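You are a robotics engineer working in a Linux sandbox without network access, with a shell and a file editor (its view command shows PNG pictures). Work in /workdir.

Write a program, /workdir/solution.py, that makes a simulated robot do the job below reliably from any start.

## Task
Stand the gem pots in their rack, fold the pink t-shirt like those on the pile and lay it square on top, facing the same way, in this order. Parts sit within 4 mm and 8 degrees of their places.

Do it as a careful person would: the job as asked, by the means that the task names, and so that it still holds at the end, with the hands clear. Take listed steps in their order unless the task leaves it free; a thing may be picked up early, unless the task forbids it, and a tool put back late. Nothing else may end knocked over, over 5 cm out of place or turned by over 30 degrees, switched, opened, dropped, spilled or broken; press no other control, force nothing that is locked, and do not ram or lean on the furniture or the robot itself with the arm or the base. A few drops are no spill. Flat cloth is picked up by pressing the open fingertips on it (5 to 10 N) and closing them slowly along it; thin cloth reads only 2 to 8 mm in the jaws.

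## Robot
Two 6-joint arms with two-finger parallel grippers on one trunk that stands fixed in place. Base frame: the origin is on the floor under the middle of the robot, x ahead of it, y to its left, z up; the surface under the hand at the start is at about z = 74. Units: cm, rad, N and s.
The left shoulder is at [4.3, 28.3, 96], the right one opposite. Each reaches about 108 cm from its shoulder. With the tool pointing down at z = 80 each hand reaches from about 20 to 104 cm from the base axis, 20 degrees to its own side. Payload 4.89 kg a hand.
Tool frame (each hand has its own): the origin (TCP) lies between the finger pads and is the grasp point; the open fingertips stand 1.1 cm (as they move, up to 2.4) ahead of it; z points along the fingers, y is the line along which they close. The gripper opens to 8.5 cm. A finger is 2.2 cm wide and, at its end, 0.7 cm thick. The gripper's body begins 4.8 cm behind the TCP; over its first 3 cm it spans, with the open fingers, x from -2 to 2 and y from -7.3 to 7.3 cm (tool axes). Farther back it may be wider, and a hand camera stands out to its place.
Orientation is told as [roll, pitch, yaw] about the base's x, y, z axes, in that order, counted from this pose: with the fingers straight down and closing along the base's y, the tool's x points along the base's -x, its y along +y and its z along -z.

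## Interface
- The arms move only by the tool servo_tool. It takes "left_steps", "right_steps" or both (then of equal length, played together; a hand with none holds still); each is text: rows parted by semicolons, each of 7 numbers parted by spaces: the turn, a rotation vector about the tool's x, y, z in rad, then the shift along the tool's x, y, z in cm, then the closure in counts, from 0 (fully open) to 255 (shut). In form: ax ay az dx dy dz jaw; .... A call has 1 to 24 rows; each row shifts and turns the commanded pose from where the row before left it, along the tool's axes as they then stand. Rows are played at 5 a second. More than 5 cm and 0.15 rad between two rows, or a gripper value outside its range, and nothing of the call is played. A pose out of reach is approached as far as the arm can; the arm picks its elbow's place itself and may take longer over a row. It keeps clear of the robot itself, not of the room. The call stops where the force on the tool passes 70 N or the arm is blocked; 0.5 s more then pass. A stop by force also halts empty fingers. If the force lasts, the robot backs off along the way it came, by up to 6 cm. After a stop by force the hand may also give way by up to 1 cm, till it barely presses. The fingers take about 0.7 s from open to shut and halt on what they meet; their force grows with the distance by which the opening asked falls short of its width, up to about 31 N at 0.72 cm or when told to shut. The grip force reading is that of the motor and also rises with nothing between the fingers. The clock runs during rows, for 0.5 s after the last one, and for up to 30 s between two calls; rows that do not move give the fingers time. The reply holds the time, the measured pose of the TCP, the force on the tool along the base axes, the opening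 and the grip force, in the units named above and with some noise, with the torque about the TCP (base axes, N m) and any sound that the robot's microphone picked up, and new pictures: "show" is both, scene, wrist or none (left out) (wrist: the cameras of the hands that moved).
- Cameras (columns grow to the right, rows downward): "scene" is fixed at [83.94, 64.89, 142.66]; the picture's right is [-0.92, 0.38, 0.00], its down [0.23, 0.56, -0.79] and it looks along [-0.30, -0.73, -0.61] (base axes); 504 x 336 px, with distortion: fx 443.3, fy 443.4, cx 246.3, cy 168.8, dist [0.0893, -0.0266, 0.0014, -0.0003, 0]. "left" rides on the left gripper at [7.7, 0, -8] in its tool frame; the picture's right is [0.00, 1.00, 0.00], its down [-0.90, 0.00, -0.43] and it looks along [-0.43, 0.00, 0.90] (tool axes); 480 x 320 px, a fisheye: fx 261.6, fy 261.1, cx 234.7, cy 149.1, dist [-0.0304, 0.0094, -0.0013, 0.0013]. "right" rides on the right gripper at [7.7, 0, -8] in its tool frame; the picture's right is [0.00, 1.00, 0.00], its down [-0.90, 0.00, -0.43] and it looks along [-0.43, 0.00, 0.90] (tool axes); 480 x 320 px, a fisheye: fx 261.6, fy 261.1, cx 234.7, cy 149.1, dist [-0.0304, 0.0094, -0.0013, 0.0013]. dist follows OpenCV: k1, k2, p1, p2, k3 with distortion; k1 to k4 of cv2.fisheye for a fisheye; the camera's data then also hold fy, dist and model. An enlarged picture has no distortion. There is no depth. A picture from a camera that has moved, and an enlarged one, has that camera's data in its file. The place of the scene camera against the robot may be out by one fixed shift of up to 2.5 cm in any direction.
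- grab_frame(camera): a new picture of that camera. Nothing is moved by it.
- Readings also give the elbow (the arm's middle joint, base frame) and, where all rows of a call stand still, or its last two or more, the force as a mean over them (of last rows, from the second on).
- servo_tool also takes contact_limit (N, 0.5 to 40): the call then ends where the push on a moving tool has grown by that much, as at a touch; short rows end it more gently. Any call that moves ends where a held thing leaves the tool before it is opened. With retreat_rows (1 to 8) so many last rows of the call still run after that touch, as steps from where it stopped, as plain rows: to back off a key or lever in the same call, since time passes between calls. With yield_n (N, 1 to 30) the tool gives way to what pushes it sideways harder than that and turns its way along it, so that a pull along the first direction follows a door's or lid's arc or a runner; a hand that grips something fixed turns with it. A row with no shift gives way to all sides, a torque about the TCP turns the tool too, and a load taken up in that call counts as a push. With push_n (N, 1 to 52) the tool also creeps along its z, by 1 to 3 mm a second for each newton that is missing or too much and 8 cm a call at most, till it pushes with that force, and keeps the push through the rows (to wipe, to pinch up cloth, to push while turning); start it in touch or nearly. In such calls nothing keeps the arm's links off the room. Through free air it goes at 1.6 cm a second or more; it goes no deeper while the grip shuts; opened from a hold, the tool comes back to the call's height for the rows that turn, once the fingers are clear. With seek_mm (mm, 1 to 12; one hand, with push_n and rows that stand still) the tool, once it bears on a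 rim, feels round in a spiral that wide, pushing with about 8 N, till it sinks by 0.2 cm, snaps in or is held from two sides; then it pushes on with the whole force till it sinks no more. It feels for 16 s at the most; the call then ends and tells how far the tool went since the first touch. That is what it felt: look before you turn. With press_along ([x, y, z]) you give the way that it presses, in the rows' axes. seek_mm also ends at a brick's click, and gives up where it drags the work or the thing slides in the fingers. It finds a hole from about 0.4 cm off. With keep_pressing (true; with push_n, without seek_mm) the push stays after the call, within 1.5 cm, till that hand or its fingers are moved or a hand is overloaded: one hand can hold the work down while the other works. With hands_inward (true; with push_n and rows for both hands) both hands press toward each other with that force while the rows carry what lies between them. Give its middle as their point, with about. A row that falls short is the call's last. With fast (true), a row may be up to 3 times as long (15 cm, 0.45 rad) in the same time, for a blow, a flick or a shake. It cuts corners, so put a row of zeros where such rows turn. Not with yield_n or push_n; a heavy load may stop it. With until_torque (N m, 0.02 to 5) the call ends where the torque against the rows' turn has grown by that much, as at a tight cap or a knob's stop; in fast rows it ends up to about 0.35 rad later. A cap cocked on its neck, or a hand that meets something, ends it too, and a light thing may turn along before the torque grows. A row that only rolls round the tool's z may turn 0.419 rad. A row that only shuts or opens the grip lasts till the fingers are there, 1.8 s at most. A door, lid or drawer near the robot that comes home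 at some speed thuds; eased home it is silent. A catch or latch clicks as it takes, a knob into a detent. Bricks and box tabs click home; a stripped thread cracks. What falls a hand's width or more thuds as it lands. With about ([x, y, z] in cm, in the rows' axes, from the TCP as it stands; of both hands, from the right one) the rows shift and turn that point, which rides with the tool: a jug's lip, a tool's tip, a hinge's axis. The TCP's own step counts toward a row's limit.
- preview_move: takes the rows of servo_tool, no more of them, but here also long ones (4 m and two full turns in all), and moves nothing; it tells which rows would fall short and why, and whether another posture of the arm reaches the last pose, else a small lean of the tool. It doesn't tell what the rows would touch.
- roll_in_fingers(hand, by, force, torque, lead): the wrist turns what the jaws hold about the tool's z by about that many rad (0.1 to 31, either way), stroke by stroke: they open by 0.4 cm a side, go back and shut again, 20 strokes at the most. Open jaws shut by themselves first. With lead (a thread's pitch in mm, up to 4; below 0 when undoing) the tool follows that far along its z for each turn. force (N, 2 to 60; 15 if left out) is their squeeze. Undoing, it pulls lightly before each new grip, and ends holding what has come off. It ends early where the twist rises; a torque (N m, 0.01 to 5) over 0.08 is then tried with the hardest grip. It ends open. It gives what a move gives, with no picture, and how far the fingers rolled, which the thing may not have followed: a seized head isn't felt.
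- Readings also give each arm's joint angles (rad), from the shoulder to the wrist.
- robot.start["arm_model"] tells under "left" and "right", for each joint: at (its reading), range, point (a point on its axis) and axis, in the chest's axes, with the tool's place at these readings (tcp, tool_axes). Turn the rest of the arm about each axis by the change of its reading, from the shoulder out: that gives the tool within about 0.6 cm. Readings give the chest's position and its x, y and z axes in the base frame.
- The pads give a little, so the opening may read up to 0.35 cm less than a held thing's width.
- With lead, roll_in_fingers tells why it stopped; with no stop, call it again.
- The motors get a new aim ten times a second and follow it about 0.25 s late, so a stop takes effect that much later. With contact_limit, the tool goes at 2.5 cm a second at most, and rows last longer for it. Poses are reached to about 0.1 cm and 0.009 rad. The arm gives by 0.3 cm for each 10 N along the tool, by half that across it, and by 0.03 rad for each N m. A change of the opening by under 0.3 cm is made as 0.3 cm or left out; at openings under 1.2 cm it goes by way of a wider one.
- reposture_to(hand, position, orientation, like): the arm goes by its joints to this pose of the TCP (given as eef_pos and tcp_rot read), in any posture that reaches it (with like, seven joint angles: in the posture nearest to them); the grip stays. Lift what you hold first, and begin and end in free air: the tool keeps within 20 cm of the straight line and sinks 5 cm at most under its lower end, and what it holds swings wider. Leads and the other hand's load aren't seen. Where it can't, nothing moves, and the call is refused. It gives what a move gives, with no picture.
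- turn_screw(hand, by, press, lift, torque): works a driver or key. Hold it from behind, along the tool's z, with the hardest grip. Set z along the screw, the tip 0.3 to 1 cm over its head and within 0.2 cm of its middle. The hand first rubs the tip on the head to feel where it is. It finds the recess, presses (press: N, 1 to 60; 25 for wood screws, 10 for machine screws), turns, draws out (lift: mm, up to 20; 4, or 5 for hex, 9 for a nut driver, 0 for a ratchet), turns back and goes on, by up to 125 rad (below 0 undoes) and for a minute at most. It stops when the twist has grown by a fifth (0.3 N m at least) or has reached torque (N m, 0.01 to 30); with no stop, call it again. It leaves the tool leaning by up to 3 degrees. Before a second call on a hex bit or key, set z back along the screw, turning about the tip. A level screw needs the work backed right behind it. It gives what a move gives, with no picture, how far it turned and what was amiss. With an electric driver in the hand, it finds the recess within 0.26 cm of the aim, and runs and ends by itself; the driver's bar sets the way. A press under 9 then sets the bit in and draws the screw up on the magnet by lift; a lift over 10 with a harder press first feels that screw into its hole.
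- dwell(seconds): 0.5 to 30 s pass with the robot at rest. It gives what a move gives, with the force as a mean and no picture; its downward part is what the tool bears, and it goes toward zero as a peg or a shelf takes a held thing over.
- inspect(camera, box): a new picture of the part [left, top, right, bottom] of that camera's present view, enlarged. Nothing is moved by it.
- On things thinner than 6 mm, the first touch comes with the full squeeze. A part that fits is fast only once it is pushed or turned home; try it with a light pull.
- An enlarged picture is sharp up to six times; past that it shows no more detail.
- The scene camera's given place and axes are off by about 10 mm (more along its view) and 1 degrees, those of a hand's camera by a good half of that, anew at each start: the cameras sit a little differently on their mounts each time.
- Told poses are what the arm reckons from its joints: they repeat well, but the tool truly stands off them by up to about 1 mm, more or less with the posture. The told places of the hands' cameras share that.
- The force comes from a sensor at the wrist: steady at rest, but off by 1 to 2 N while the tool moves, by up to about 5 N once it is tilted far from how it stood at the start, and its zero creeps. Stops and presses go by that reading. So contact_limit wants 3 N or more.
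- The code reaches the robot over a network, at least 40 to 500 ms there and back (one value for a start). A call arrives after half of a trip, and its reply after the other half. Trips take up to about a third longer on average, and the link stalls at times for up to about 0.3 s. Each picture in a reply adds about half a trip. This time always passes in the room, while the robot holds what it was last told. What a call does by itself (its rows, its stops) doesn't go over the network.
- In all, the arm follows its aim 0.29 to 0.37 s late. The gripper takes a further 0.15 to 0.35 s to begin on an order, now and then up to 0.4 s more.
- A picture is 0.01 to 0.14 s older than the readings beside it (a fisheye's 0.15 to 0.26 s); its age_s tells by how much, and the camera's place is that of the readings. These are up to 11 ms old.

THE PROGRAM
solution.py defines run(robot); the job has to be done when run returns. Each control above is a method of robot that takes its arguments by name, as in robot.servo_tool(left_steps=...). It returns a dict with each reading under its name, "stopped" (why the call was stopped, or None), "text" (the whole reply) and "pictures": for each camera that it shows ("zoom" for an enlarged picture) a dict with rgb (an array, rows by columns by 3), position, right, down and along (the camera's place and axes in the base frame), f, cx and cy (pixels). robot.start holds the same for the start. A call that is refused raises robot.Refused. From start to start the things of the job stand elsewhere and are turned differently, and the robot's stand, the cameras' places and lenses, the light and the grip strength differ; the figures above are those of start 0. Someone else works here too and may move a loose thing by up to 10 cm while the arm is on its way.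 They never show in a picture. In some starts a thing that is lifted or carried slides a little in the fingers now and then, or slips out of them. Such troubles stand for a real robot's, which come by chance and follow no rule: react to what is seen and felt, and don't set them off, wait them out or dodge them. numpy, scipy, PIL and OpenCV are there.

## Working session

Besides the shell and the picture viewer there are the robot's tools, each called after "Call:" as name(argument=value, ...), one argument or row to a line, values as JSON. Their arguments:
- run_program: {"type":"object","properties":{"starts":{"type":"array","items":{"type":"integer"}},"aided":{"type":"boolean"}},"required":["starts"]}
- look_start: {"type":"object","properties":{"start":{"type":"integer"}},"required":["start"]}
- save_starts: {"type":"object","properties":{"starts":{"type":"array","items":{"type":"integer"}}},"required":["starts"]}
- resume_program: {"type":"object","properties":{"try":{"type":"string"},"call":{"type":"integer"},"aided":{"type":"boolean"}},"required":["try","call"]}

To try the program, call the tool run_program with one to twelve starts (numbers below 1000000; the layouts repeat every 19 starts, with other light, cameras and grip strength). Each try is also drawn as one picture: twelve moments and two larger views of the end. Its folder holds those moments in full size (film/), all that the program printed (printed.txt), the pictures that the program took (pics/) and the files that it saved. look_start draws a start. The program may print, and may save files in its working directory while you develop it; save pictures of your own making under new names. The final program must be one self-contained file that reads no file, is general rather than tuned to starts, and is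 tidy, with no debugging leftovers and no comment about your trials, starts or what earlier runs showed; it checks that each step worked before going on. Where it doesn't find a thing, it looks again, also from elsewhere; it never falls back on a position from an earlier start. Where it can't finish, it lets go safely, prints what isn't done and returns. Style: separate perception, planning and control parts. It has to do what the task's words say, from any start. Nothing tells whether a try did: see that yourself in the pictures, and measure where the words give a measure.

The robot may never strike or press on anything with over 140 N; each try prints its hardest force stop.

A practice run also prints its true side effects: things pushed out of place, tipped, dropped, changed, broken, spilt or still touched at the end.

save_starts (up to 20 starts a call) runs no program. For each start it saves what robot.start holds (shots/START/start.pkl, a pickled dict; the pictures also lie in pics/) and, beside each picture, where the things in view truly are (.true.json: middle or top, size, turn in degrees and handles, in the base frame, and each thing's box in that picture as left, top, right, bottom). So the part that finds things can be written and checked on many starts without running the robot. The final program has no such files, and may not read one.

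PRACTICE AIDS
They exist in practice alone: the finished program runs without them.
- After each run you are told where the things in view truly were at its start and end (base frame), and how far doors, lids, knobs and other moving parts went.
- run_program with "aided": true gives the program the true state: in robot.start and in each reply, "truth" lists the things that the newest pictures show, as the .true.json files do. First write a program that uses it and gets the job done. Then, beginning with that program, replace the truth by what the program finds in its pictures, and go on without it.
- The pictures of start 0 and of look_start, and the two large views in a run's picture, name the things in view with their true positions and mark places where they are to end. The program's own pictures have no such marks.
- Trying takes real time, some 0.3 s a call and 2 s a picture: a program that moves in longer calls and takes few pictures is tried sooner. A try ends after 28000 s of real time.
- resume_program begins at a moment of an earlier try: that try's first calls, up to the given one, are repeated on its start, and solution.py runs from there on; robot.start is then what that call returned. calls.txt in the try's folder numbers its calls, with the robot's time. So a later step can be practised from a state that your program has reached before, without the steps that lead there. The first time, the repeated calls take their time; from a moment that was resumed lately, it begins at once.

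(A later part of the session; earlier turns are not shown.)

```bash
cd /workdir; cat src/g_shirt.py src/z_dev.py; cat dev/build.sh
```

```text
PACKET_LENGTH, PACKET_WIDTH = 22.0, 18.3
CARRY_HEIGHT = 46.0             # of the fingertips, with the shirt hanging from them
HEM_MISFIT = 0.9
FOLD_ALLOWANCE = 2.4            # cloth that a crease and a pinch use up


class ShirtJob:
    """Spreads the shirt face down, folds its sides in and lays it, halved, on the pile."""

    def __init__(self, place):
        self.place, self.arms, self.eyes = place, place.arms, place.eyes
        self.middle = np.array([place.room.near + 24.0, place.room.left - 32.0])
        self.released = []

    @property
    def room(self):
        return self.place.room

    def run(self):
        self.measure_pile()
        for _ in range(3):
            try:
                self.stack(*self.fold_sides(*self.spread()))
                return
            except Trouble as trouble:
                print("Shirt:", trouble)
                self.place.let_go()
        raise Trouble("the shirt does not lie folded on the pile")

    # Looking.

    def measure_pile(self):
        pile, top = self.room.pile, self.room.z + PILE_HEIGHT
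        for radius, height in ((17.0, 38.0), (28.0, 50.0)):
            view = self.eyes.look("right", at_height(pile.frame.origin, top), radius, height, lean=-0.25)
            seen = find_pile(view, pile.frame.origin, radius + 4.0, top)
            if seen is not None:
                self.place.room = self.room._replace(pile=seen)
                return

    def see(self):
        """The whole shirt from above; follows it, and searches the table if it is gone."""
        z, cloth = self.room.z + 0.6, None
        for radius, height in ((33.0, 50.0), (40.0, 56.0), (40.0, 56.0)):
            view = self.eyes.look("left", at_height(self.middle - (3.0, 0.0), z), radius, height)
            cloth = find_cloth(view, self.middle, radius + 12.0, z) or self.search()
            self.middle = (cloth.outline.min(axis=0) + cloth.outline.max(axis=0)) / 2
            if cloth.whole:
                break
        return cloth

    def search(self):
        for views in self.place.overviews():
            seen = [find_cloth(view, middle, 55.0, self.room.z) for _, middle, view in views]
            if any(seen):
                return max(filter(None, seen), key=lambda cloth: cloth.area)._replace(whole=False)
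        raise Trouble("the shirt is not to be seen")

    # Handling cloth.

    def pinch(self, pinches, opening=4.0, z=None, alone=True):
        """Press the open fingertips on the cloth and close them along it."""
        z = self.room.z if z is None else z

        def poses(height):
            return {hand: tip_pose(at_height(pinch.xy, z + height), fingers_down(pinch.yaw, pinch.lean), opening)
                    for hand, pinch in pinches.items()}

        way = self.arms.make_way(*pinches) if alone and len(pinches) == 1 else []
        self.arms.move(way + [poses(SAFE_HEIGHT)])
        self.arms.press(poses(0.0), 6.5)
        self.arms.shut(pinches)
        self.check_hold(pinches)

    def check_hold(self, hands):
        if any(self.arms.opening(hand) < 0.12 for hand in hands):
            raise Trouble("there is no cloth between the fingers")

    def release(self, hands, direction, wipe=3.0):
        """Open the jaws, brush the pinched edge flat, and lift the hands."""
        arms = self.arms
        arms.move([arms.offset(hands, opening=2.5)], rest=1)
        arms.move([arms.offset(hands, at_height(direction * wipe, 0.4))], pace=1.5)
        arms.rise(arms.tip(next(iter(hands)))[2] + SAFE_HEIGHT)

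    def lay(self, hold, start, frame, run, end_height):
        """Carry hanging cloth to a frame's origin and lay it down along its first axis."""
        top = self.room.z + CARRY_HEIGHT
        self.arms.move(carrying(hold, [(start, top, 0.0), (frame, top, 0.0)]), rest=5)
        self.check_hold(hold.offsets)
        self.arms.move(carrying(hold, [(frame, top, 0.0), (frame, top - 5.0, 0.0),
                                       (shifted(frame, run), self.room.z + end_height, 0.0)]))
        self.check_hold(hold.offsets)
        self.middle = frame.out((run / 2, 0.0))

    def hoist(self, hold, start, goal):
        """Lift pinched cloth till it hangs free, drifting from one frame to another."""
        z = self.room.z
        self.arms.move(carrying(hold, [(start, z, 0.0), (start, z + 8.0, 0.0), (goal, z + CARRY_HEIGHT, 0.0)]), rest=1)
        self.check_hold(hold.offsets)

    def tauten(self, hold, frame, widest):
        """Move the hands apart till the cloth between them pulls."""
        def pull():
            return (self.arms.force("right") - self.arms.force("left"))[:2] @ frame.axes[1] / 2

        top = self.room.z + CARRY_HEIGHT
        self.arms.move([hold.poses(frame, top)], rest=3)
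        slack = pull()
        while pull() - slack < 1.8 and hold.width < widest:
            hold = hold.widened(1.5)
            self.arms.move([hold.poses(frame, top)], rest=2)
        return hold.widened(-0.5)

    # Spreading.

    def spread(self):
        """Lay the shirt out again and again till it lies flat and face down."""
        hem_lays = 0
        for _ in range(14):
            cloth = self.see()
            guess, misfit = find_hem(cloth)
            flat = lies_flat(cloth, guess) if misfit < 2 * HEM_MISFIT else None
            face_up = print_area(cloth) > 2.0
            if flat and not face_up and self.handy(flat):
                return cloth, flat
            try:
                if (flat or misfit < HEM_MISFIT) and hem_lays < 3:
                    hem_lays += 1
                    self.lay_by_hem(cloth, flat or guess, face_up)
                else:
                    hem_lays = 0
                    self.lay_by_tips(cloth)
            except Trouble as trouble:
                print("Shirt:", trouble)
                self.place.let_go()
        raise Trouble("the shirt would not lie flat")

    def handy(self, frame):
        """Whether a flat shirt can be folded where it lies."""
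        body = frame.out(along_outline(rectangle(0.0, SHIRT_LENGTH, HALF_BODY), 2.0))
        return (abs(wrap(frame.angle)) < 0.7 and free_space(self.room, body).min() > 0.5
                and distance_from_base("left", body).max() < EASY_REACH + 5.0
                and distance_from_base("right", frame.out((4.0, -7.0))) < EASY_REACH)

    def lay_by_tips(self, cloth):
        """Draw the shirt out by one tip, take its far end too, and lay it down between them."""
        tips = [tip for tip in find_tips(cloth) if distance_from_base("left", tip.xy) < EASY_REACH + 3.0]
        if not tips:
            raise Trouble("the shirt is out of reach")
        fresh = [tip for tip in tips if all(length(tip.xy - old) > 8.0 for old in self.released)]
        tip = (fresh or tips)[0]
        self.released.append(tip.xy)
        first = plan_pinch("left", tip.xy + 2.2 * tip.inward, tip.inward, self.room.z)
        self.pinch({"left": first})
        run = place_for_dragging(self.room)
        hold = Hold({"left": 0.0}, {"left": -np.pi / 2})
        self.hoist(hold, Frame(*first.xy, first.yaw + np.pi / 2), run)
        self.lay(hold, run, run, 44.0, 3.0)
        first = Pinch(run.out((44.0, 0.0)), run.angle - np.pi / 2, 0.0)

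        z = self.room.z + 0.6
        view = self.eyes.look("right", at_height(run.out((6.0, 0.0)), z), 22.0, 38.0, alone=False)
        trail = find_cloth(view, run.out((10.0, 0.0)), 30.0, z)
        if trail is None:
            raise Trouble("the shirt did not follow the hand")
        tip = tip_at(trail, trail.outline[length(trail.outline - first.xy).argmax()])
        second = plan_pinch("right", tip.xy + 2.2 * tip.inward, tip.inward, self.room.z)
        self.pinch({"right": second}, alone=False)
        hold, start = hold_of({"left": first, "right": second})
        goal = place_for_opening(self.room)
        above = shifted(goal, 8.0)
        self.hoist(hold.widened(-3.0), start, above)
        hold = self.tauten(hold.widened(-3.0), above, 50.0)
        self.lay(hold, above, shifted(goal, -3.0), 43.0, 3.0)
        self.released = [self.arms.tip(hand)[:2] for hand in HANDS]
        self.release(HANDS, goal.axes[0])

    def lay_by_hem(self, cloth, frame, face_up):
        """Lift the shirt by the corners of its hem and lay it down again."""
        spots = {}
        for side in (1.0, -1.0):
            aim = frame.out((SHIRT_LENGTH + 2.0, side * (HALF_BODY + 2.0)))
            corner = cloth.outline[length(cloth.outline - aim).argmin()]
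            spots[side] = (corner - frame.axes.T @ (1.2, side * 1.8), frame.axes[0])
        # It lands face down if the left hand has the side that is on the left when it lies so.
        side = -1.0 if face_up else 1.0
        goal = place_for_folding(self.room)
        cost, pinches = plan_pinches(spots[side], spots[-side], self.room.z, goal.angle)
        if not np.isfinite(cost):
            goal = place_for_turning(self.room)
            pinches = share_pinches([spots[side], spots[-side]], self.room.z, goal.angle)
        if pinches is None:
            return self.lay_by_tips(cloth)
        self.pinch(pinches)
        hold, start = hold_of(pinches)
        above = shifted(goal, 12.0)
        self.hoist(hold.widened(-1.5), start, above)
        hold = self.tauten(hold.widened(-1.5), above, 2 * HALF_BODY)
        self.lay(hold, above, shifted(goal, -1.0), SHIRT_LENGTH, 1.0)
        self.released = [self.arms.tip(hand)[:2] for hand in HANDS]
        self.release(HANDS, goal.axes[0])

    # Folding.

    def fold_sides(self, cloth, frame):
        """Fold both sides in over the back, till nothing stands out past the creases."""
        crease = PACKET_WIDTH / 2
        for side in (-1.0, 1.0):
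            for attempt in range(5):
                spots = self.standing_out(cloth, frame, side, crease)
                if not spots:
                    break
                if attempt == 4:
                    raise Trouble("a side of the shirt will not stay folded")
                self.fold_over(frame, side, crease, spots)
                cloth = self.see()
            made = np.median(flank(cloth, frame, side, 6.0, 38.0)[:, 1])
            crease = np.clip(PACKET_WIDTH - made, crease - 0.7, crease + 0.7)
        return cloth, frame

    @staticmethod
    def standing_out(cloth, frame, side, crease):
        """Where to take the sleeve and the hem of a side, as far as they are not folded in."""
        edge = flank(cloth, frame, side, 3.0, SHIRT_LENGTH + 2.0)
        out = edge[edge[:, 1] > crease + 1.8]
        stations = []
        if np.any(out[:, 0] < 21.0):
            sleeve = out[out[:, 0] < 21.0]
            stations.append(min(sleeve[sleeve[:, 1].argmax(), 0] + 2.5, sleeve[-1, 0]))
        if np.any(out[:, 0] > 27.0):
            stations.append(out[-1, 0] - 1.8)
        if len(out) and not stations:
            stations.append(out[:, 0].mean())
        return [np.array([u, np.interp(u, *edge.T) - 1.5]) for u in stations]

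    def fold_over(self, frame, side, crease, spots):
        """Carry spots of one side to their mirror images: together if both hands reach."""
        inward = -side * frame.axes[1]
        takes = [(frame.out(spot * (1.0, side)), inward) for spot in spots]
        together = share_pinches(takes, self.room.z) if len(takes) == 2 else None
        moves = [together] if together else [
            {hand: plan_pinch(hand, *take, self.room.z)}
            for take in takes for hand in [self.place.nearer_hand(take[0])]]
        for pinches in moves:
            targets = {hand: pinch.xy + inward * max(2 * (side * frame.into(pinch.xy)[1] - crease) - FOLD_ALLOWANCE, 2.0)
                       for hand, pinch in pinches.items()}
            self.pinch(pinches, opening=3.5)
            self.arms.move(folding_arc(pinches, targets, self.room.z))
            self.release(pinches, inward)

    # Stacking.

    def stack(self, cloth, frame):
        """Lift the strip by its shoulders, lay its lower half on the pile and the upper on that."""
        left, right = (np.median(flank(cloth, frame, side, 4.0, 12.0)[:, 1]) for side in (1.0, -1.0))
        collar = np.percentile(frame.into(cloth.outline)[:, 0], 1.0)
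        frame = shifted(frame, collar, (left - right) / 2)
        half = (left + right) / 2 - 2.0
        cost, pinches = plan_pinches(*[(frame.out((4.0, side * half)), frame.axes[0]) for side in (1.0, -1.0)],
                                     self.room.z, self.room.pile.frame.angle)
        if not np.isfinite(cost):
            raise Trouble("the shirt's shoulders are out of reach")
        self.pinch(pinches, opening=4.5)
        hold, start = hold_of(pinches)
        z, pile, top = self.room.z, self.room.pile.frame, self.room.z + PILE_HEIGHT + 0.4
        high = top + 44.0
        self.arms.move(carrying(hold, [(start, z, 0.0), (shifted(start, 2.0), z + 6.0, 0.0),
                                       (shifted(start, 18.0), z + 34.0, 0.0), (shifted(start, 22.0), high, 0.0)]))
        self.check_hold(HANDS)
        collar_end = PACKET_LENGTH / 2
        hem = collar_end - 5.5
        over = shifted(pile, hem - 4.0)
        self.arms.move(carrying(hold, [(shifted(start, 22.0), high, 0.0), (over, high, 0.0)]), rest=8)
        self.check_hold(HANDS)
        self.arms.move(carrying(hold, [(over, high, 0.0), (over, top + 37.0, 0.0),
                                       (shifted(pile, -collar_end - 4.0), top + 19.0, 0.0),
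                                       (shifted(pile, -collar_end + 5.0), top + 15.0, -0.3),
                                       (shifted(pile, collar_end - 7.0), top + 8.0, -0.6),
                                       (shifted(pile, collar_end - 4.0), top + 2.5, -0.7)]), rest=1)
        self.release(HANDS, pile.axes[0])
        self.middle = pile.origin
        self.check_stack()

    def check_stack(self):
        pile, z = self.room.pile, self.room.z + PILE_HEIGHT + 1.5
        view = self.eyes.look("right", at_height(pile.frame.origin, z), 19.0, 42.0, lean=-0.25)
        cloth = find_cloth(view, pile.frame.origin, 24.0, z)
        return cloth


def run(robot):
    place = Workplace(robot)
    undone = ["standing the pots in the rack", "folding the shirt onto the pile"]
    try:
        PotJob(place, place.calibrate(place.survey())).run()
        undone.pop(0)
        ShirtJob(place).run()
        undone.pop(0)
    except (Trouble, robot.Refused) as trouble:
        print("Not done: %s (%s)." % (" and ".join(undone), trouble))
    place.withdraw()


# ---- dev harness
import builtins, pickle, time, traceback, os
np.set_printoptions(precision=2, suppress=True, linewidth=220)
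_S = dict(n=0, arms=None, t0=time.time(), depth=0)
def print(*a):
    with open('log.txt', 'a') as f:
        builtins.print('%5.0f %5.0f' % (_S['arms'].readings['time_s'] if _S['arms'] else 0, time.time() - _S['t0']) + ' ' * _S['depth'], *a, file=f)
def _f(v):
    if isinstance(v, (Cloth,)): return 'Cloth(a=%.0f whole=%s)' % (v.area, v.whole)
    if isinstance(v, (View, Plan, Workplace, Arms, Eyes, ShirtJob, PotJob, Room)): return ''
    if isinstance(v, Pose): return 'P%s' % v.position
    if isinstance(v, dict): return '{' + ' '.join('%s:%s' % (str(k)[0], _f(x)) for k, x in v.items()) + '}'
    if isinstance(v, (tuple, list)): return '(' + ' '.join(_f(x) for x in v[:6]) + ')'
    if isinstance(v, (float, np.floating)): return '%.2f' % v
    return str(v).replace('\n', '')[:90]
def _st():
    r = _S['arms'].readings
    return ' | '.join('%s F%s o%.2f' % (np.round(r[h + '_eef_pos'], 2).tolist(), r[h + '_force'], r[h + '_opening']) for h in HANDS)
def _trace(owner, name, state=False, enter=False):
    old = owner[name] if isinstance(owner, dict) else getattr(owner, name)
    def new(*a, **k):
        if enter: print('>', name, _f(a))
        _S['depth'] += 1
        try: out = old(*a, **k)
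        finally: _S['depth'] -= 1
        if not enter or out is not None or state: print('<', name, '' if enter else _f(a) if not state else '', '=', _f(out), _st() if state else '')
        return out
    if isinstance(owner, dict): owner[name] = new
    else: setattr(owner, name, new)
def _image(plan, wood):
    t = plan.tone + wood
    im = np.exp(np.dstack([t[..., 1] + t[..., 2], t[..., 2], t[..., 0] + t[..., 2]]))
    return np.ascontiguousarray(np.clip(im * 105 / np.exp(wood[2]) * 0.8, 0, 255).astype(np.uint8))
_find_cloth = find_cloth
def find_cloth(view, centre, half, z):
    c = _find_cloth(view, centre, half, z); _S['n'] += 1
    plan = view.plan(centre, 32 if half > 25 else 20, z, 7 if half > 25 else 11.2); im = _image(plan, view.wood)
    pickle.dump((view.picture, view.position, view.axes, view.wood, centre, half, z), open('c%02d.pkl' % _S['n'], 'wb'))
    _S['im'] = (plan, im); _save()
    return c
def _save():
    im = _S['im'][1].copy(); cv2.putText(im, '%s c%d' % (os.path.basename(os.getcwd()), _S['n']), (3, 14), 0, 0.5, (0, 255, 255), 1, cv2.LINE_AA)
    cv2.imwrite('c%02d.png' % _S['n'], im)
def _mark(points, colour, r=3):
    plan, im = _S['im']
    for p in points: cv2.circle(im, tuple(int(round(v)) for v in plan.to_pixels(p)), r, colour, -1)
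    _save()
_pinch = ShirtJob.pinch
def _p(self, pinches, *a, **k):
    for h, p in pinches.items():
        d = heading(p.yaw + np.pi / 2) * 2
        if 'im' in _S: _mark([p.xy + d, p.xy - d], (255, 255, 0) if h == 'left' else (0, 255, 0), 2)
    return _pinch(self, pinches, *a, **k)
ShirtJob.pinch = _p
_play = Arms.play
def _pl(self, *a, **k):
    out = _play(self, *a, **k)
    if out: print('STOP', out[:40] if 'contact_limit' in k else out, _st())
    t = self.readings['text']
    for w in ('thud', 'short', 'click', 'seek', 'felt', 'slid', 'sank'):
        if w in t: print('TEXT', t.split('time_s')[0][:300].replace('\n', ' ')); break
    return out
Arms.play = _pl
_init = Arms.__init__
def _i(self, robot): _init(self, robot); _S['arms'] = self
Arms.__init__ = _i
G = globals()
_fl = fit_lid
def fit_lid(view, xy, z, free):
    out = _fl(view, xy, z, free)
    if free and out and (z > 77.5): print('lid', _f(out), 'dz %.2f' % (out.z - z), 'dxy', out.xy - xy if z > 80 else '')
    return out
for n in ('find_hem', 'lies_flat', 'print_area', 'plan_pot', 'place_for_folding', 'place_for_opening', 'place_for_dragging'): _trace(G, n)
for n in ('survey', 'calibrate'): _trace(Workplace, n)
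for n in ('inspect_rack', 'sight_pot', 'aim_at_well'): _trace(PotJob, n)
for n in ('pick', 'insert'): _trace(PotJob, n, state=True)
for n in ('lay_by_tips', 'lay_by_hem', 'fold_over', 'stack'): _trace(ShirtJob, n, enter=True)
for n in ('tauten', 'hoist'): _trace(ShirtJob, n, state=True)
for n in ('shut', 'press'): _trace(Arms, n, state=True)
_inspect_rack = PotJob.inspect_rack
def _ir(self):
    out = _inspect_rack(self); w = wells_of(self.place.room.rack)
    print('rack', _f(self.place.room.rack), 'seated err', [np.round(p - w[length(w - p).argmin()], 2).tolist() for p in self.seated]); return out
PotJob.inspect_rack = _ir
_run = run
def run(robot):
    try: DEV(robot) if 'DEV' in G else _run(robot)
    except Exception: print(traceback.format_exc())
    print('END')
#!/bin/bash
# usage: build.sh [final | dev [extra.py]]
cd /workdir
cat src/[a-y]_*.py > solution.py
if [ "$1" != final ]; then cat src/z_dev.py $2 >> solution.py; fi
python3 -c "exec(open('solution.py').read())" && wc -l solution.py
```

```bash
cd /workdir; cat src/b_see.py
```

```text
# ------------------------------------------------------------------------- perception

class View:
    """An enlarged hand-camera picture, with the camera's mounting error taken out."""

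    def __init__(self, picture, mount, wood):
        self.picture, self.wood = picture, wood
        self.told_position = np.array(picture["position"], float)
        self.told_axes = np.column_stack([picture[k] for k in ("right", "down", "along")])
        self.position = self.told_position + self.told_axes @ mount[:3]
        self.axes = self.told_axes @ turn(mount[3:])

    def local(self, points):
        """Points in the camera's axes: right, down, along."""
        return (np.asarray(points, float) - self.position) @ self.axes

    def plan(self, centre, half, z, scale):
        """The picture as a map of the level plane at height z, `scale` pixels to a cm."""
        steps = np.arange(-half, half, 1.0 / scale)
        grid = np.stack(np.meshgrid(centre[0] + steps, centre[1] + steps, indexing="ij"), -1)
        local = self.local(at_height(grid, z))
        slopes = local[..., :2] / np.maximum(local[..., 2:], 1e-3)
        rgb = np.asarray(self.picture["rgb"], np.float32)
        pixels = (slopes * self.picture["f"] + [self.picture["cx"], self.picture["cy"]])
        pixels = pixels.astype(np.float32)
        shrink = self.picture["f"] / length(at_height(centre, z) - self.position) / scale
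        rgb = cv2.GaussianBlur(rgb, (0, 0), max(0.7, 0.4 * shrink))
        logs = np.log(cv2.remap(rgb, pixels[..., 0], pixels[..., 1], cv2.INTER_LINEAR) + 4.0)
        tone = np.dstack([logs[..., 0] - logs[..., 1], logs[..., 2] - logs[..., 1], logs[..., 1]])
        inside = np.all((pixels > 1) & (pixels < np.array(rgb.shape[1::-1]) - 2), axis=-1)
        on_hand = (slopes[..., 1] > 0.15) & (tone[..., 0] - self.wood[0] < -0.1) & (
            tone[..., 1] - self.wood[1] < 0.5) & (tone[..., 2] - self.wood[2] < -0.1)
        on_hand = morph(morph(on_hand, cv2.MORPH_OPEN, 1), cv2.MORPH_DILATE, 0.4 * scale)
        return Plan(tone - self.wood.astype(np.float32), inside & ~on_hand, grid, scale)


class Plan:
    """A map of colours relative to the table's wood: log red/green, blue/green, green."""

    def __init__(self, tone, seen, grid, scale):
        self.tone, self.seen, self.grid, self.scale = tone, seen, grid, scale
        self.red, self.blue, self.light = tone[..., 0], tone[..., 1], tone[..., 2]

    def to_table(self, pixels):
        return np.asarray(pixels, float)[..., ::-1] / self.scale + self.grid[0, 0]

    def to_pixels(self, points):
        return ((np.asarray(points, float) - self.grid[0, 0]) * self.scale)[..., ::-1]

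    def sample(self, layer, points):
        pixels = self.to_pixels(points).astype(np.float32)
        flat = pixels.reshape(1, -1, 2)
        values = cv2.remap(layer.astype(np.float32), flat[..., 0], flat[..., 1], cv2.INTER_LINEAR)
        return values.reshape(pixels.shape[:-1])

    def outlines(self, mask, least_area):
        """Outlines of the mask's patches on the table, the largest first."""
        found, _ = cv2.findContours(mask.astype(np.uint8), cv2.RETR_EXTERNAL, cv2.CHAIN_APPROX_NONE)
        found = [c for c in found if cv2.contourArea(c) >= least_area * self.scale ** 2]
        return [self.to_table(c[:, 0]) for c in sorted(found, key=cv2.contourArea, reverse=True)]

    def fill(self, polygon):
        mask = np.zeros(self.seen.shape, np.uint8)
        cv2.fillPoly(mask, [np.round(self.to_pixels(polygon) * 8).astype(np.int32)], 1, shift=3)
        return mask.astype(bool)

    def purple(self):
        return self.seen & (self.blue > 0.8) & (self.blue - self.red > 0.72)

    def pink(self):
        mask = (self.blue > 0.18) & (self.blue + 1.2 * self.red > 0.25) & (self.blue - self.red < 0.68)
        return morph(self.seen & mask, cv2.MORPH_OPEN, 0.3 * self.scale)

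    def green(self):
        mask = (self.red < -0.33) & (self.blue > 0.0) & (self.blue < 0.45)
        return morph(self.seen & mask, cv2.MORPH_OPEN, 0.3 * self.scale)

    def bare(self):
        return self.seen & (np.abs(self.red) < 0.13) & (self.blue > -0.16) & (self.blue < 0.27)


def morph(mask, operation, radius):
    size = 2 * max(1, int(round(radius))) + 1
    disc = cv2.getStructuringElement(cv2.MORPH_ELLIPSE, (size, size))
    return cv2.morphologyEx(mask.astype(np.uint8), operation, disc).astype(bool)


def area_and_middle(outline):
    moments = cv2.moments(outline.astype(np.float32))
    return moments["m00"], np.array([moments["m10"], moments["m01"]]) / max(moments["m00"], 1e-9)


def hull(outline):
    return cv2.convexHull(outline.astype(np.float32))[:, 0].astype(float)


def wood_tone(plan):
    """The commonest brown of a map, as an offset to the tone it was drawn with."""
    brown = plan.seen & (plan.red - plan.blue > 0.55) & (plan.red - plan.blue < 1.1)
    return np.median(plan.tone[brown if brown.any() else plan.seen], axis=0)


Lid = namedtuple("Lid", "xy z round")


def fit_lid(view, xy, z, free):
    """Lay an upright lid's silhouette on the purple patch near xy; `free` frees its height."""
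    plan = view.plan(xy, 5.0, z, 24)
    purple = plan.purple()
    if not purple.any():
        return None
    level = 0.55 * np.median(plan.blue[purple])
    mask = morph((plan.blue > level) & (plan.blue - plan.red > 0.6 * level + 0.25), cv2.MORPH_OPEN, 4)
    patches = plan.outlines(mask, 2.0)
    if not patches:
        return None
    patch = min(patches, key=lambda patch: length(patch.mean(axis=0) - xy))
    normals = heading(np.linspace(0.0, 2 * np.pi, 48, endpoint=False))
    extents = (patch @ normals).max(axis=0) + 0.5 / plan.scale
    nadir, camera_z = view.position[:2], view.position[2]

    def misfit(values):
        scales = (camera_z - z) / (camera_z - values[2] - np.array([[-0.5], [0.5]]) * LID_THICKNESS)
        rims = nadir @ normals + scales * ((values[:2] - nadir) @ normals + LID_RADIUS)
        return np.append(rims.max(axis=0) - extents, (values[2] - z) * (0.002 if free else 10.0))

    best = least_squares(misfit, [*patch.mean(axis=0), z], loss="cauchy", f_scale=0.04).x
    errors = np.abs(misfit(best)[:-1])
    return Lid(best[:2], best[2], np.percentile(errors, 70) < (0.1 if free else 0.35))


def find_lids(view, centre, half, z, free=False):
    """The purple lids in a view; they are taken to be at height z unless that is `free`."""
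    rough = view.plan(centre, half, z, 4)
    patches = rough.outlines(morph(rough.purple(), cv2.MORPH_CLOSE, 1), 2.5)
    lids = [fit_lid(view, patch.mean(axis=0), z, free) for patch in patches]
    return [lid for lid in lids if lid is not None]


def calibrate(sightings, pots):
    """Fit both cameras' mounting errors and the lids' places to sightings of the lids.

    A sighting is (hand, view, pot number, where its lid was seen in the camera's axes).
    """
    def misfit(values):
        mounts, places = values[:12].reshape(2, 6), values[12:].reshape(-1, 3)
        terms = [(mounts / ([0.5] * 3 + [0.01] * 3)).ravel(), ((places - pots) / (5.0, 5.0, 0.15)).ravel()]
        for hand, view, number, seen in sightings:
            mount = mounts[HANDS.index(hand)]
            position = view.told_position + view.told_axes @ mount[:3]
            local = (places[number] - position) @ view.told_axes @ turn(mount[3:])
            terms.append((local[:2] - seen[:2] * local[2] / seen[2]) / (0.02 + 0.0007 * local[2]))
            terms.append([(local[2] - seen[2]) / (0.0005 * local[2] ** 2)])
        return np.concatenate(terms)

    best = least_squares(misfit, np.append(np.zeros(12), pots), loss="soft_l1", f_scale=2.0, x_scale="jac").x
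    return dict(zip(HANDS, best[:12].reshape(2, 6))), best[12:].reshape(-1, 3)


def find_table(plan):
    """The table's near edge (least x), far edge and left edge (greatest y)."""
    top = morph(plan.bare() | plan.pink(), cv2.MORPH_OPEN, 1)
    beyond = plan.seen & ~top

    def edge(first, second, axis):
        """The line with the most pixels of `first` just before it and `second` just after."""
        first, second = np.moveaxis(first, axis, 0), np.moveaxis(second, axis, 0)
        counts = np.convolve((first[:-3] & second[3:]).sum(axis=1), np.ones(3) / 3, "same")
        found = plan.grid[0, 0, axis] + (counts.argmax() + 1.5) / plan.scale
        return found if counts.max() > 20.0 * plan.scale else None

    return edge(beyond, top, 0), edge(top, beyond, 0), edge(top, beyond, 1)


def rack_edges():
    """Points on the edges of the rack's top, with normals that point onto the top."""
    points, normals = [], []
    for sign in (1, -1):
        for u in np.linspace(-9.4, 9.4, 24):
            points.append((u, sign * RACK_HALF[1]))
            normals.append((0, -sign))
        for v in np.linspace(-2.8, 2.8, 10):
            points.append((sign * RACK_HALF[0], v))
            normals.append((-sign, 0))
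    for u in WELLS:
        for angle in np.linspace(0, 2 * np.pi, 16, endpoint=False):
            points.append((u, 0) + WELL_RADIUS * heading(angle))
            normals.append(heading(angle))
    return np.array(points, float), np.array(normals, float)


def guess_rack(view, centre, half, z):
    """The best match of a pale wooden bar with three holes."""
    plan = view.plan(centre, half + 12.0, z, 2)
    wooden = plan.seen & (plan.red > -0.24) & (plan.red < 0.1) & (np.abs(plan.blue) < 0.25)
    weight = cv2.GaussianBlur(wooden.astype(np.float32), (0, 0), 14) + 1e-3
    around = cv2.GaussianBlur(plan.light * wooden, (0, 0), 14) / weight
    pale = np.clip((plan.light - around) / 0.35 - plan.red / 0.14 - 0.8, -1.0, 1.0)
    pale = np.where(wooden, pale, np.where(plan.seen & ~plan.purple(), -1.0, 0.0)).astype(np.float32)
    steps = np.arange(-24, 25) / 2.0
    grid = np.stack(np.meshgrid(steps, steps, indexing="ij"), -1)
    best = (-np.inf, None)
    for angle in np.arange(0.0, np.pi, np.pi / 36):
        frame = Frame(0.0, 0.0, angle)
        outside = box_distance(frame, RACK_HALF, grid)
        in_well = np.min([length(frame.into(grid) - (u, 0)) for u in WELLS], axis=0) < WELL_RADIUS
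        top, ring = (outside < -0.2) & ~in_well, (outside > 0.6) & (outside < 2.0)
        pattern = (top / top.sum() - ring / ring.sum()).astype(np.float32)
        _, score, _, corner = cv2.minMaxLoc(cv2.matchTemplate(pale, pattern, cv2.TM_CCORR))
        if score > best[0]:
            best = (score, Frame(*plan.to_table(np.add(corner, 24)), angle))
    return best[1] if best[0] > 0.7 else None


def fit_rack(view, guess, z):
    """Lay the rack's edges on those in the view; None if too few of them agree."""
    plan = view.plan(guess.origin, 13.0, z, 16)
    usable = morph(plan.seen & (plan.blue < 0.3), cv2.MORPH_ERODE, 3)
    points, normals = rack_edges()
    nadir, frame, scale = view.position[:2], guess, 1.0
    for reach in (0.9, 0.5, 0.3):
        offsets = np.arange(-reach, reach + 0.01, 0.02)
        probes = nadir + (frame.out(points[:, None] + normals[:, None] * offsets[:, None]) - nadir) / scale
        step = (normals @ frame.axes)[:, None] * 0.08
        rise = plan.sample(plan.light, probes + step) - plan.sample(plan.light, probes - step)
        rise *= plan.sample(usable, probes) > 0.99
        good = rise.max(axis=1) > 0.08
        if good.sum() < 25:
            return None
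        found = probes[np.arange(len(points)), rise.argmax(axis=1)][good]

        def misfit(values):
            local = Frame(*values[:3]).into(nadir + (found - nadir) * values[3])
            return np.append(np.sum((local - points[good]) * normals[good], axis=1), 2.0 * (values[3] - 1.0))

        *values, scale = least_squares(misfit, [*frame, scale], loss="cauchy", f_scale=0.05).x
        frame = Frame(*values)
    agreeing = normals[good][np.abs(misfit([*frame, scale])[:-1]) < 0.12]
    return frame if np.linalg.eigvalsh(agreeing.T @ agreeing)[0] > 10.0 else None


def find_rack(view, centre, half, z):
    guess = guess_rack(view, centre, half, z)
    return None if guess is None else fit_rack(view, guess, z)


Packet = namedtuple("Packet", "frame half")


def fit_packet(outline, facing):
    """The rectangle round a folded shirt, its first axis within 45 degrees of `facing`."""
    points = along_outline(outline, 0.25)
    angle = facing + (np.radians(cv2.minAreaRect(points.astype(np.float32))[2]) - facing
                      + np.pi / 4) % (np.pi / 2) - np.pi / 4
    local = Frame(*area_and_middle(outline)[1], angle).into(points)
    flanks = [local[(np.abs(local[:, 0]) < 0.7 * local[:, 0].max()) & (sign * local[:, 1] > 0)]
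              for sign in (1, -1)]
    angle += np.mean([np.arctan(np.polyfit(*flank.T, 1)[0]) for flank in flanks])
    local = Frame(0.0, 0.0, angle).into(points)
    low, high = np.percentile(local, [1.0, 99.0], axis=0)
    return Packet(Frame(*Frame(0.0, 0.0, angle).out((low + high) / 2), angle), (high - low) / 2)


def find_pile(view, centre, half, z):
    """The top shirt of the pile, its first axis toward the collar."""
    plan = view.plan(centre, half, z, 6)
    for outline in plan.outlines(morph(plan.green(), cv2.MORPH_CLOSE, 3), 220.0):
        corners = cv2.boxPoints(cv2.minAreaRect(outline.astype(np.float32)))
        packet = fit_packet(outline, bearing(max(np.diff(corners[:3], axis=0), key=length)))
        if not 7.0 < packet.half[1] < packet.half[0] < 14.0:
            continue
        inside = plan.fill(outline)
        across = np.linspace(-0.9, 0.9, 30) * packet.half[1]
        filled = [plan.sample(inside, packet.frame.out([(end * (packet.half[0] - 0.8), v) for v in across])).mean()
                  for end in (1, -1)]
        # The collar's end is the ragged one; the fold at the other end is straight.
        angle = packet.frame.angle + (np.pi if filled[0] > filled[1] else 0.0)
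        return Packet(Frame(*packet.frame.origin, wrap(angle)), packet.half)
    return None
```

```bash
cd /workdir; cat src/f_pots.py; cat dev/mont.py dev/vis.py; cat /tmp/t4.py; nproc
```

```text
# -------------------------------------------------------------------------------- job

SAFE_HEIGHT = 11.0              # of the fingertips over the table, between actions
LID_GRIP = 0.7                  # of the TCP over the middle of a lid


class Workplace:
    """The robot and what it knows of the table."""

    def __init__(self, robot):
        self.arms = Arms(robot)
        self.eyes = Eyes(self.arms)
        self.room = Room(NOMINAL_TABLE, None, None, None, None, None)

    def on_table(self, xy, height=0.0):
        return at_height(xy, self.room.z + height)

    def nearer_hand(self, xy):
        return min(HANDS, key=lambda hand: distance_from_base(hand, xy))

    def overviews(self):
        """Wide views of the table, as (hand, middle, view); later ones look from elsewhere."""
        for ahead, aside in ((0.0, 0.0), (16.0, -10.0), (-12.0, 12.0)):
            middles = {hand: np.array([62.0 + ahead, 3.0 + SIDE[hand] * (25.0 + aside)]) for hand in HANDS}
            self.arms.arrive([{hand: looking(hand, self.on_table(middles[hand] - (4.0, 0.0)), 56.0, FULL_OPENING)
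                               for hand in HANDS}], tolerance=5.0)
            yield [(hand, middles[hand], self.eyes.view(hand, self.on_table(middles[hand]), 45.0))
                   for hand in HANDS]

    def lids_in(self, views):
        """The places of the lids in several views, each once."""
        places = []
        for _, middle, view in views:
            for lid in find_lids(view, middle, 48.0, self.room.z + LID_MIDDLE):
                if all(length(lid.xy - place) > 3.5 for place in places):
                    places.append(lid.xy)
        return places

    def survey(self):
        """Find the table's edges, the rack and the pile; gives the pots' places."""
        pots, found = [], dict(near=None, far=None, left=None, rack=None, pile=None)
        for number, views in enumerate(self.overviews()):
            if number == 0:
                for hand, middle, view in views:
                    self.eyes.woods[hand] = wood_tone(view.plan(middle * (1.0, 0.6), 22.0, self.room.z, 2))
                views = [(hand, middle, self.eyes.develop(hand, view.picture)) for hand, middle, view in views]
            pots = max(pots, self.lids_in(views), key=len)
            for hand, middle, view in views:
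                seen = dict(zip(found, find_table(view.plan(middle, 55.0, self.room.z, 2)))) if hand == "left" else {}
                seen["rack"] = find_rack(view, middle, 40.0, self.room.z + RACK_HEIGHT)
                seen["pile"] = find_pile(view, middle, 45.0, self.room.z + PILE_HEIGHT)
                found.update({name: thing for name, thing in seen.items() if thing is not None})
            if len(pots) >= len(WELLS) and all(thing is not None for thing in found.values()):
                break
        missing = [name for name, thing in found.items() if thing is None] + ([] if pots else ["pots"])
        if missing:
            raise Trouble("could not find: " + ", ".join(missing))
        self.room = self.room._replace(**found)
        return pots

    def calibrate(self, pots):
        """Learn the cameras' mounting errors by viewing the lids from several sides."""
        middle, sightings = self.on_table(np.median(pots, axis=0), LID_MIDDLE), []
        lids = np.array([self.on_table(pot, LID_MIDDLE + WELL_FLOOR * (
            box_distance(self.room.rack, RACK_HALF, pot) < 0.0)) for pot in pots])
        for hand in HANDS:
            for yaw, height, lean in ((0.0, 44.0, -0.25), (1.3, 26.0, -0.1), (-1.3, 26.0, -0.4)):
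                view = self.eyes.look(hand, middle, 16.0, height, yaw=yaw, lean=lean)
                for lid in find_lids(view, middle[:2], 25.0, middle[2], free=True):
                    gaps = length(lids[:, :2] - lid.xy)
                    if lid.round and gaps.min() < 3.0:
                        sightings.append((hand, view, gaps.argmin(), view.local(at_height(lid.xy, lid.z))))
        self.eyes.mounts, lids = calibrate(sightings, lids)
        return list(lids[:, :2])

    def let_go(self):
        """Put down whatever the hands hold where they are, and lift them clear."""
        arms = self.arms
        for hand in HANDS:
            if arms.aims[hand].opening == 0.0 and arms.opening(hand) > 2.0:
                drop = arms.tip(hand)[2] - self.room.z - 1.0
                arms.play([arms.offset([hand], -UP * drop)], pace=1.0, contact_limit=5.0)
        arms.play([arms.offset(HANDS, opening=5.5)], rest=2)
        arms.rise(self.room.z + SAFE_HEIGHT)

    def withdraw(self):
        self.let_go()
        self.arms.play([PARKED], rest=2)


class PotJob:
    """Stands the pots in the rack."""

    def __init__(self, place, pots):
        self.place, self.arms, self.eyes = place, place.arms, place.eyes
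        self.loose = pots

    def run(self):
        for _ in range(10):
            try:
                empty = self.inspect_rack()
                if not empty:
                    return
                self.move_pot(empty)
            except Trouble as trouble:
                print("Pots:", trouble)
                self.place.let_go()
                self.loose = []
        if self.inspect_rack():
            raise Trouble("not all pots stand in the rack")

    def locate_rack(self, hand):
        """Look at the rack, from higher up if it has gone; gives the view."""
        place, top = self.place, self.place.room.z + RACK_HEIGHT
        for radius, height, yaw in ((12.0, 23.0, 0.0), (24.0, 36.0, 0.0), (12.0, 23.0, 0.6),
                                    (32.0, 46.0, -0.6), (12.0, 23.0, 0.0)):
            origin = place.room.rack.origin
            view = self.eyes.look(hand, at_height(origin, top), radius, height, yaw=yaw)
            if self.update_rack(find_rack(view, origin, radius, top)) and radius < 20.0:
                return view
        raise Trouble("the rack is not to be seen")

    def update_rack(self, rack):
        """Take in a new sighting of the rack, keeping the order of its wells."""
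        if rack is not None:
            before = self.place.room.rack.angle
            rack = rack._replace(angle=before + wrap(2 * (rack.angle - before)) / 2)
            self.place.room = self.place.room._replace(rack=rack)
        return rack is not None

    def inspect_rack(self):
        """The numbers of the wells with no pot standing in them."""
        view = self.locate_rack(self.place.nearer_hand(self.place.room.rack.origin))
        room = self.place.room
        wells, z = wells_of(room.rack), room.z + WELL_FLOOR + LID_MIDDLE
        lids = find_lids(view, room.rack.origin, 15.0, z, free=True)
        self.seated = [lid.xy for lid in lids
                       if lid.round and length(wells - lid.xy).min() < 0.45 and lid.z < z + 0.4]
        astray = [lid.xy for lid in lids if box_distance(room.rack, RACK_HALF, lid.xy) < 1.0]
        self.loose = self.unseated(astray) + self.unseated(self.loose, astray)
        return [number for number, well in enumerate(wells)
                if all(length(well - pot) > 1.0 for pot in self.seated)]

    def unseated(self, pots, known=()):
        return [pot for pot in pots if all(length(pot - other) > 2.5 for other in [*self.seated, *known])]

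    def move_pot(self, empty):
        if not self.loose:
            for views in self.place.overviews():
                self.loose = self.unseated(self.place.lids_in(views))
                if self.loose:
                    break
            else:
                raise Trouble("no loose pot is to be seen")
        pot = self.loose.pop(0)
        wells = wells_of(self.place.room.rack)
        free = [number for number in empty if all(length(wells[number] - other) > 4.2 for other in self.loose)]
        number = min(free or empty, key=lambda number: length(wells[number] - pot))
        self.insert(number, *self.pick(pot, wells[number]))

    def sight_pot(self, view, pot, radius):
        """The lid of the loose pot nearest to where one was, or None."""
        lids = find_lids(view, pot, radius, self.place.room.z + LID_MIDDLE, free=True)
        lids = [lid for lid in lids if lid.round and self.unseated([lid.xy], self.loose)]
        return min(lids, key=lambda lid: length(lid.xy - pot), default=None)

    def pick(self, pot, well):
        """Take a pot by its lid, following it if it has been moved."""
        arms, place = self.arms, self.place
        for _ in range(5):
            hand, lean, yaw, well_yaw = plan_pot(place.room, pot, well, self.loose + self.seated)
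            axes = fingers_down(yaw, lean)
            arms.arrive(arms.make_way(hand) + [{hand: Pose(place.on_table(pot, 12.0), axes, 7.0)}])
            lid = self.sight_pot(self.eyes.view(hand, place.on_table(pot, LID_MIDDLE), 5.0), pot, 7.0)
            if lid is not None and length(lid.xy - pot) < 1.5:
                grip = at_height(lid.xy, max(lid.z, place.room.z + LID_MIDDLE) + LID_GRIP)
                arms.arrive([{hand: Pose(grip + UP * 3.0, axes, 7.0)}], tolerance=0.2)
                arms.move([{hand: Pose(grip, axes, 7.0)}], pace=1.0, contact_limit=6.0)
                arms.move([arms.offset([hand], opening=0.0)], rest=1)
                self.check_grip(hand)
                arms.move([arms.offset([hand], UP * 6.0)], pace=2.5)
                self.check_grip(hand)
                return hand, well_yaw, lean
            lid = lid or self.sight_pot(self.eyes.look(hand, place.on_table(pot), 18.0, 36.0), pot, 20.0)
            if lid is None:
                break
            pot = lid.xy
        raise Trouble("a pot is no longer where it was")

    def check_grip(self, hand):
        if abs(self.arms.opening(hand) - 2 * LID_RADIUS) > 0.8:
            raise Trouble("no pot is between the fingers")

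    def aim_at_well(self, number, hand, yaw, lean):
        """Where the TCP is once the held pot stands in a well; one camera pose shows both."""
        arms, z = self.arms, self.place.room.z
        for _ in range(3):
            before = self.place.room.rack
            well = wells_of(before)[number]
            over = at_height(well + peering(lean) * heading(yaw), z + 12.0)
            arms.arrive([{hand: Pose(over, fingers_down(yaw, lean), 0.0)}], pace=3.5)
            self.check_grip(hand)
            view = self.eyes.view(hand, at_height((well + before.origin) / 2, z + RACK_HEIGHT), 12.0)
            rack = fit_rack(view, before, z + RACK_HEIGHT)
            if rack is not None and length(rack.origin - before.origin) < 1.0:
                self.update_rack(rack)
                break
            self.locate_rack(hand)
        tcp = arms.pose(hand).position
        held = tcp - UP * LID_GRIP
        lid = fit_lid(self.eyes.view(hand, held, 3.0), held[:2], held[2], free=True)
        if lid is not None and lid.round and length(at_height(lid.xy, lid.z) - held) < 2.0:
            held = at_height(lid.xy, lid.z)
        return at_height(wells_of(self.place.room.rack)[number], z + WELL_FLOOR + LID_MIDDLE) + tcp - held

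    def insert(self, number, hand, yaw, lean):
        """Lower the held pot into a well, trying round about if it meets the rim."""
        arms, axes = self.arms, fingers_down(yaw, lean)
        home = self.aim_at_well(number, hand, yaw, lean)
        depth = RACK_HEIGHT - WELL_FLOOR
        arms.arrive([{hand: Pose(home + UP * 5.5, axes, 0.0)}])
        ring = [radius * heading(angle) for radius in (0.25, 0.5) for angle in np.arange(6) * 2.1 + np.arange(6) // 3]
        for aside in [np.zeros(2)] + ring:
            aim = home + at_height(aside, 0.0)
            arms.arrive([{hand: Pose(aim + UP * (depth + 0.6), axes, 0.0)}], tolerance=0.07, pace=2.0)
            self.check_grip(hand)
            arms.play([{hand: Pose(aim - UP * 0.3, axes, 0.0)}], pace=0.25, contact_limit=3.5)
            if arms.pose(hand).position[2] < home[2] + depth / 2:
                break
            arms.move([arms.offset([hand], UP * 0.6)])
        arms.move([arms.offset([hand], opening=5.2)], rest=1)
        arms.move([arms.offset([hand], UP * 8.0)], pace=2.5)
import sys, cv2, numpy as np, glob, os
def mont(files, out, cols=3, h=480):
    ims=[]
    for f in files:
        im=cv2.imread(f) if isinstance(f,str) else f
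        im=cv2.resize(im,(int(im.shape[1]*h/im.shape[0]),h),interpolation=cv2.INTER_AREA if im.shape[0]>h else cv2.INTER_CUBIC)
        if isinstance(f,str): cv2.putText(im,os.path.basename(f)[:-4],(4,16),0,0.5,(0,255,255),1,cv2.LINE_AA)
        ims.append(im)
    rows=[np.hstack(ims[i:i+cols]) for i in range(0,len(ims),cols)]
    W=max(r.shape[1] for r in rows)
    cv2.imwrite(out,np.vstack([np.pad(r,((0,0),(0,W-r.shape[1]),(0,0))) for r in rows]))
if __name__=='__main__':
    mont(sys.argv[3:], '/workdir/view/m.png', int(sys.argv[1]), int(sys.argv[2]))
import json, cv2, numpy as np
def load(path):
    d=json.load(open(path[:-4]+'.json')); d={k:(np.array(v) if isinstance(v,list) else v) for k,v in d.items()}
    d['rgb']=cv2.imread(path)[:,:,::-1].copy(); return d
def project(c,P):
    d=np.asarray(P,float)-c['position']; x=d@c['right']; y=d@c['down']; z=d@c['along']
    if c.get('model')=='fisheye':
        r=np.hypot(x,y)+1e-9; th=np.arctan2(r,z); k=c['dist']; td=th*(1+k[0]*th**2+k[1]*th**4+k[2]*th**6+k[3]*th**8); a,b=x/r*td,y/r*td
    else:
        a,b=x/z,y/z
        if 'dist' in c:
            k=c['dist']; r2=a*a+b*b; g=1+k[0]*r2+k[1]*r2*r2
            a,b=a*g+2*k[2]*a*b+k[3]*(r2+2*a*a),b*g+k[2]*(r2+2*b*b)+2*k[3]*a*b
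    return np.stack([c['cx']+c['f']*a,c['cy']+c.get('fy',c['f'])*b],-1)
def ortho(c,x0,x1,y0,y1,z=74.4,s=10,grid=True):
    X,Y=np.meshgrid(np.arange(x0,x1,1/s),np.arange(y0,y1,1/s),indexing='ij')
    uv=project(c,np.stack([X,Y,X*0+z],-1)).astype(np.float32)
    im=cv2.remap(c['rgb'],uv[...,0],uv[...,1],cv2.INTER_LINEAR)[:,:,::-1].copy()
    if grid:
        for x in range(int(np.ceil(x0/5)*5),int(x1),5):
            cv2.putText(im,str(x),(0,int((x-x0)*s)+4),0,0.35,(0,255,255),1)
            for y in range(int(np.ceil(y0/5)*5),int(y1),5): cv2.circle(im,(int((y-y0)*s),int((x-x0)*s)),1,(0,255,255),-1)
        for y in range(int(np.ceil(y0/5)*5),int(y1),5): cv2.putText(im,str(y),(int((y-y0)*s)-6,10),0,0.35,(0,255,255),1)
    return im
import pickle,glob,time,json,sys
sys.path.insert(0,'/workdir/dev')
from vis import load
from mont import mont
src=open('/workdir/src/a_head.py').read()+open('/workdir/src/b_see.py').read()
old=src[src.index("    level = 0.55 *"):src.index("    patches = plan.outlines(mask, 2.0)")]
new='''    depth = np.exp(plan.light) * (np.exp(plan.blue) + 2.0 * np.exp(plan.red) - 3.0)
    mask = morph((depth > LV * np.median(depth[purple])) & morph(purple, cv2.MORPH_DILATE, 6), cv2.MORPH_OPEN, 4)
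'''
src=src.replace("    errors = np.abs(misfit(best)[:-1])\n","    errors = np.abs(misfit(best)[:-1]); ERR.append((np.percentile(errors,70),plan,mask))\n").replace("    agreeing = n","    RES.append(scale)\n    agreeing = n")
np.set_printoptions(precision=2,suppress=True,linewidth=200)
V={}
for name,code,lv in (('old',src,0),('new',src.replace(old,new),.5),('new',src.replace(old,new),.4)):
  ERR=[];RES=[]; LV=lv; exec(code); ims=[]; print(name,lv)
  def centre(v,z):
    d=v.axes@[(240-v.picture['cx'])/v.picture['f'],(240-v.picture['cy'])/v.picture['f'],1]; return (v.position+d*(z-v.position[2])/d[2])[:2]
  for r in ['015_start11']+['016_start%d'%s for s in (1,4,7,9,12,14)]:
    P=[load(f) for f in sorted(glob.glob(f'/workdir/runs/{r}/pics/*zoom.png'))]
    left=r.endswith('11')or r.endswith('t9')
    w=wood_tone(View(P[0 if left else 1],np.zeros(6),np.zeros(3)).plan((62,15 if left else -10),22,74,2))
    vs=[View(p,np.zeros(6),w) for p in P]
    k=17 if r[2]=='5' else -5
    v=vs[k]; RES.clear(); f=find_rack(v,centre(v,75.7),15,75.7); dz=(1-RES[0])*(v.position[2]-75.7)
    ERR.clear(); L=find_lids(v,centre(v,77.9),13,77.9,True); e=[x[0] for x in ERR]
    o=''
    if r[2]=='6':
        v=vs[-6]; z=v.position[2]-8.7+ (0 if abs(v.axes[2,2]+.9)<.02 else 2); ERR.clear(); l=fit_lid(v,centre(v,85.3),85.3,True); o='held %.2f e %.3f'%(l.z-dz,ERR[0][0])
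        pl,m=ERR[0][1:]; im=np.exp(pl.tone[...,2:]+w[2]+np.dstack([pl.blue+w[1],pl.blue*0,pl.red+w[0]])).clip(0,255).astype(np.uint8); im=np.ascontiguousarray(im)
        cv2.drawContours(im,cv2.findContours(m.astype(np.uint8),0,1)[0],-1,(0,255,0),1); ims.append(im)
    print(' ',r,'dz %.2f'%dz,np.array([l.z-dz-77.93 for l in L]),np.array(e),o)
  V[name+str(lv)]=ims
mont(V['old0']+V['new0.5'],'/workdir/view/m.png',6,240)
2
```

```bash
cd /workdir; ls runs/016_start1; cat runs/016_start1/log.txt | tail -30 | cut -c1-260; python3 dev/mont.py 6 300 $(for s in 1 2 3 4 5 6; do ls runs/016_start$s/c*.png | head -1; done) $(for s in 1 2 3 4 5 6; do ls runs/016_start$s/c*.png | sed -n 2p; done) $(for s in 1 2 3 4 5 6; do ls runs/016_start$s/c*.png | tail -1; done)
```

```text
c01.pkl
c01.png
c02.pkl
c02.png
c03.pkl
c03.png
c04.pkl
c04.png
calls.txt
film
film.png
log.txt
pics
printed.txt
solution.py
  108   142  lid ([ 70.97 -20.54] 77.66 True) dz -0.27 dxy 
  108   142 < inspect_rack () = (0) 
  108   142 rack (70.98 -20.52 1.43) seated err [[0.03, 0.03], [-0.01, -0.02]]
  111   148  < plan_pot ( [43.56  4.51] [ 70.   -27.25] ([ 71.99 -13.77] [ 70.97 -20.54])) = (right 0.00 0.00 -0.10) 
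  117   155  < sight_pot (  [43.56  4.51] 7.00) = ([43.56  4.61] 77.09 True) 
  125   164 < pick  = (right -0.10 0.00) [45.0, 47.04, 108.13] F[0.1, -0.4, 0.5] o8.51 | [43.57, 4.66, 84.01] F[0.2, 0.5, -0.9] o3.96
  129   172   lid ([ 74.04 -27.61] 84.98 False) dz -0.14 dxy [-0.04 -0.09]
  129   172  < aim_at_well ( 0 right -0.10 0.00) = [ 70.02 -27.29  78.63] 
  135   180  STOP stopped in row 9 (right hand): the force [45.0, 47.05, 108.13] F[0.6, -0.2, 0.0] o8.51 | [70.01, -27.31, 78.56] F[0.4, 0.2, 1.7] o3.96
  139   183 < insert  = None [44.99, 47.04, 108.13] F[0.8, -0.4, 0.5] o8.51 | [69.95, -27.32, 86.58] F[0.7, 0.5, -0.2] o5.24
  140   187  lid ([ 72.   -13.76] 77.24 True) dz -0.69 dxy 
  140   187  lid ([ 69.96 -27.49] 77.27 True) dz -0.66 dxy 
  140   187  lid ([ 70.99 -20.54] 77.67 True) dz -0.26 dxy 
  140   187 < inspect_rack () = () 
  140   187 rack (71.00 -20.52 1.43) seated err [[0.02, 0.03], [-0.06, -0.24], [-0.01, -0.02]]
  140   187 (74.00 29.25 99.25 58.75 (71.00 -20.52 1.43) ((45.80 -27.37 0.01) [10.82  8.83])) {'left': array([-0.01,  0.07,  0.38, -0.  , -0.  ,  0.01]), 'right': array([-0.29, -0.07, -0.08, -0.01,  0.01, -0.  ])}
  144   191 ((45.98 -27.11 0.02) [10.69  8.8 ])
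  148   196 > lay_by_tips ( Cloth(a=358 whole=True))
  157   241  < press  = None [53.83, 11.21, 76.66] F[-1.0, -0.4, 6.5] o4.03 | [45.01, -46.99, 107.99] F[0.1, 0.3, -0.1] o8.51
  160   286  < shut  = None [53.85, 11.21, 76.84] F[-0.3, 1.4, 7.3] o0.52 | [45.01, -46.99, 107.99] F[0.5, 0.5, 0.0] o8.51
  160   287  < place_for_dragging () = (48.25 -9.11 1.57) 
  165   349  < hoist  = None [48.52, -9.25, 122.2] F[0.2, -0.1, -0.9] o0.49 | [45.02, -46.98, 107.98] F[0.4, 0.9, 0.1] o8.51
  183   566  < press  = None [48.16, 34.79, 79.49] F[0.1, -0.6, -0.4] o0.49 | [49.3, -2.01, 76.73] F[-0.3, 0.9, 5.7] o4.03
  186   605  < shut  = None [48.16, 34.79, 79.49] F[-0.1, -0.8, -0.7] o0.49 | [49.33, -1.99, 76.83] F[-0.4, 2.0, 5.0] o0.43
  186   607  < place_for_opening () = (40.25 14.89 0.00) 
  191   678  < hoist  = None [48.45, 31.65, 122.45] F[-0.5, -0.7, -0.7] o0.49 | [48.35, -2.28, 122.37] F[0.3, 0.6, 0.3] o0.43
  200   851  < tauten  = ({l:20.48 r:-20.48} {l:-0.03 r:0.54}) [48.48, 35.41, 122.46] F[0.0, -2.7, -1.0] o0.49 | [48.32, -5.93, 122.4] F[0.3, 3.3, -0.1] o0.43
  221  1042 < find_hem (Cloth(a=1076 whole=True)) = ((94.36 14.71 3.09) 0.22) 
  221  1042 < print_area (Cloth(a=1076 whole=True)) = 22.40 
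  221  1042 END
```

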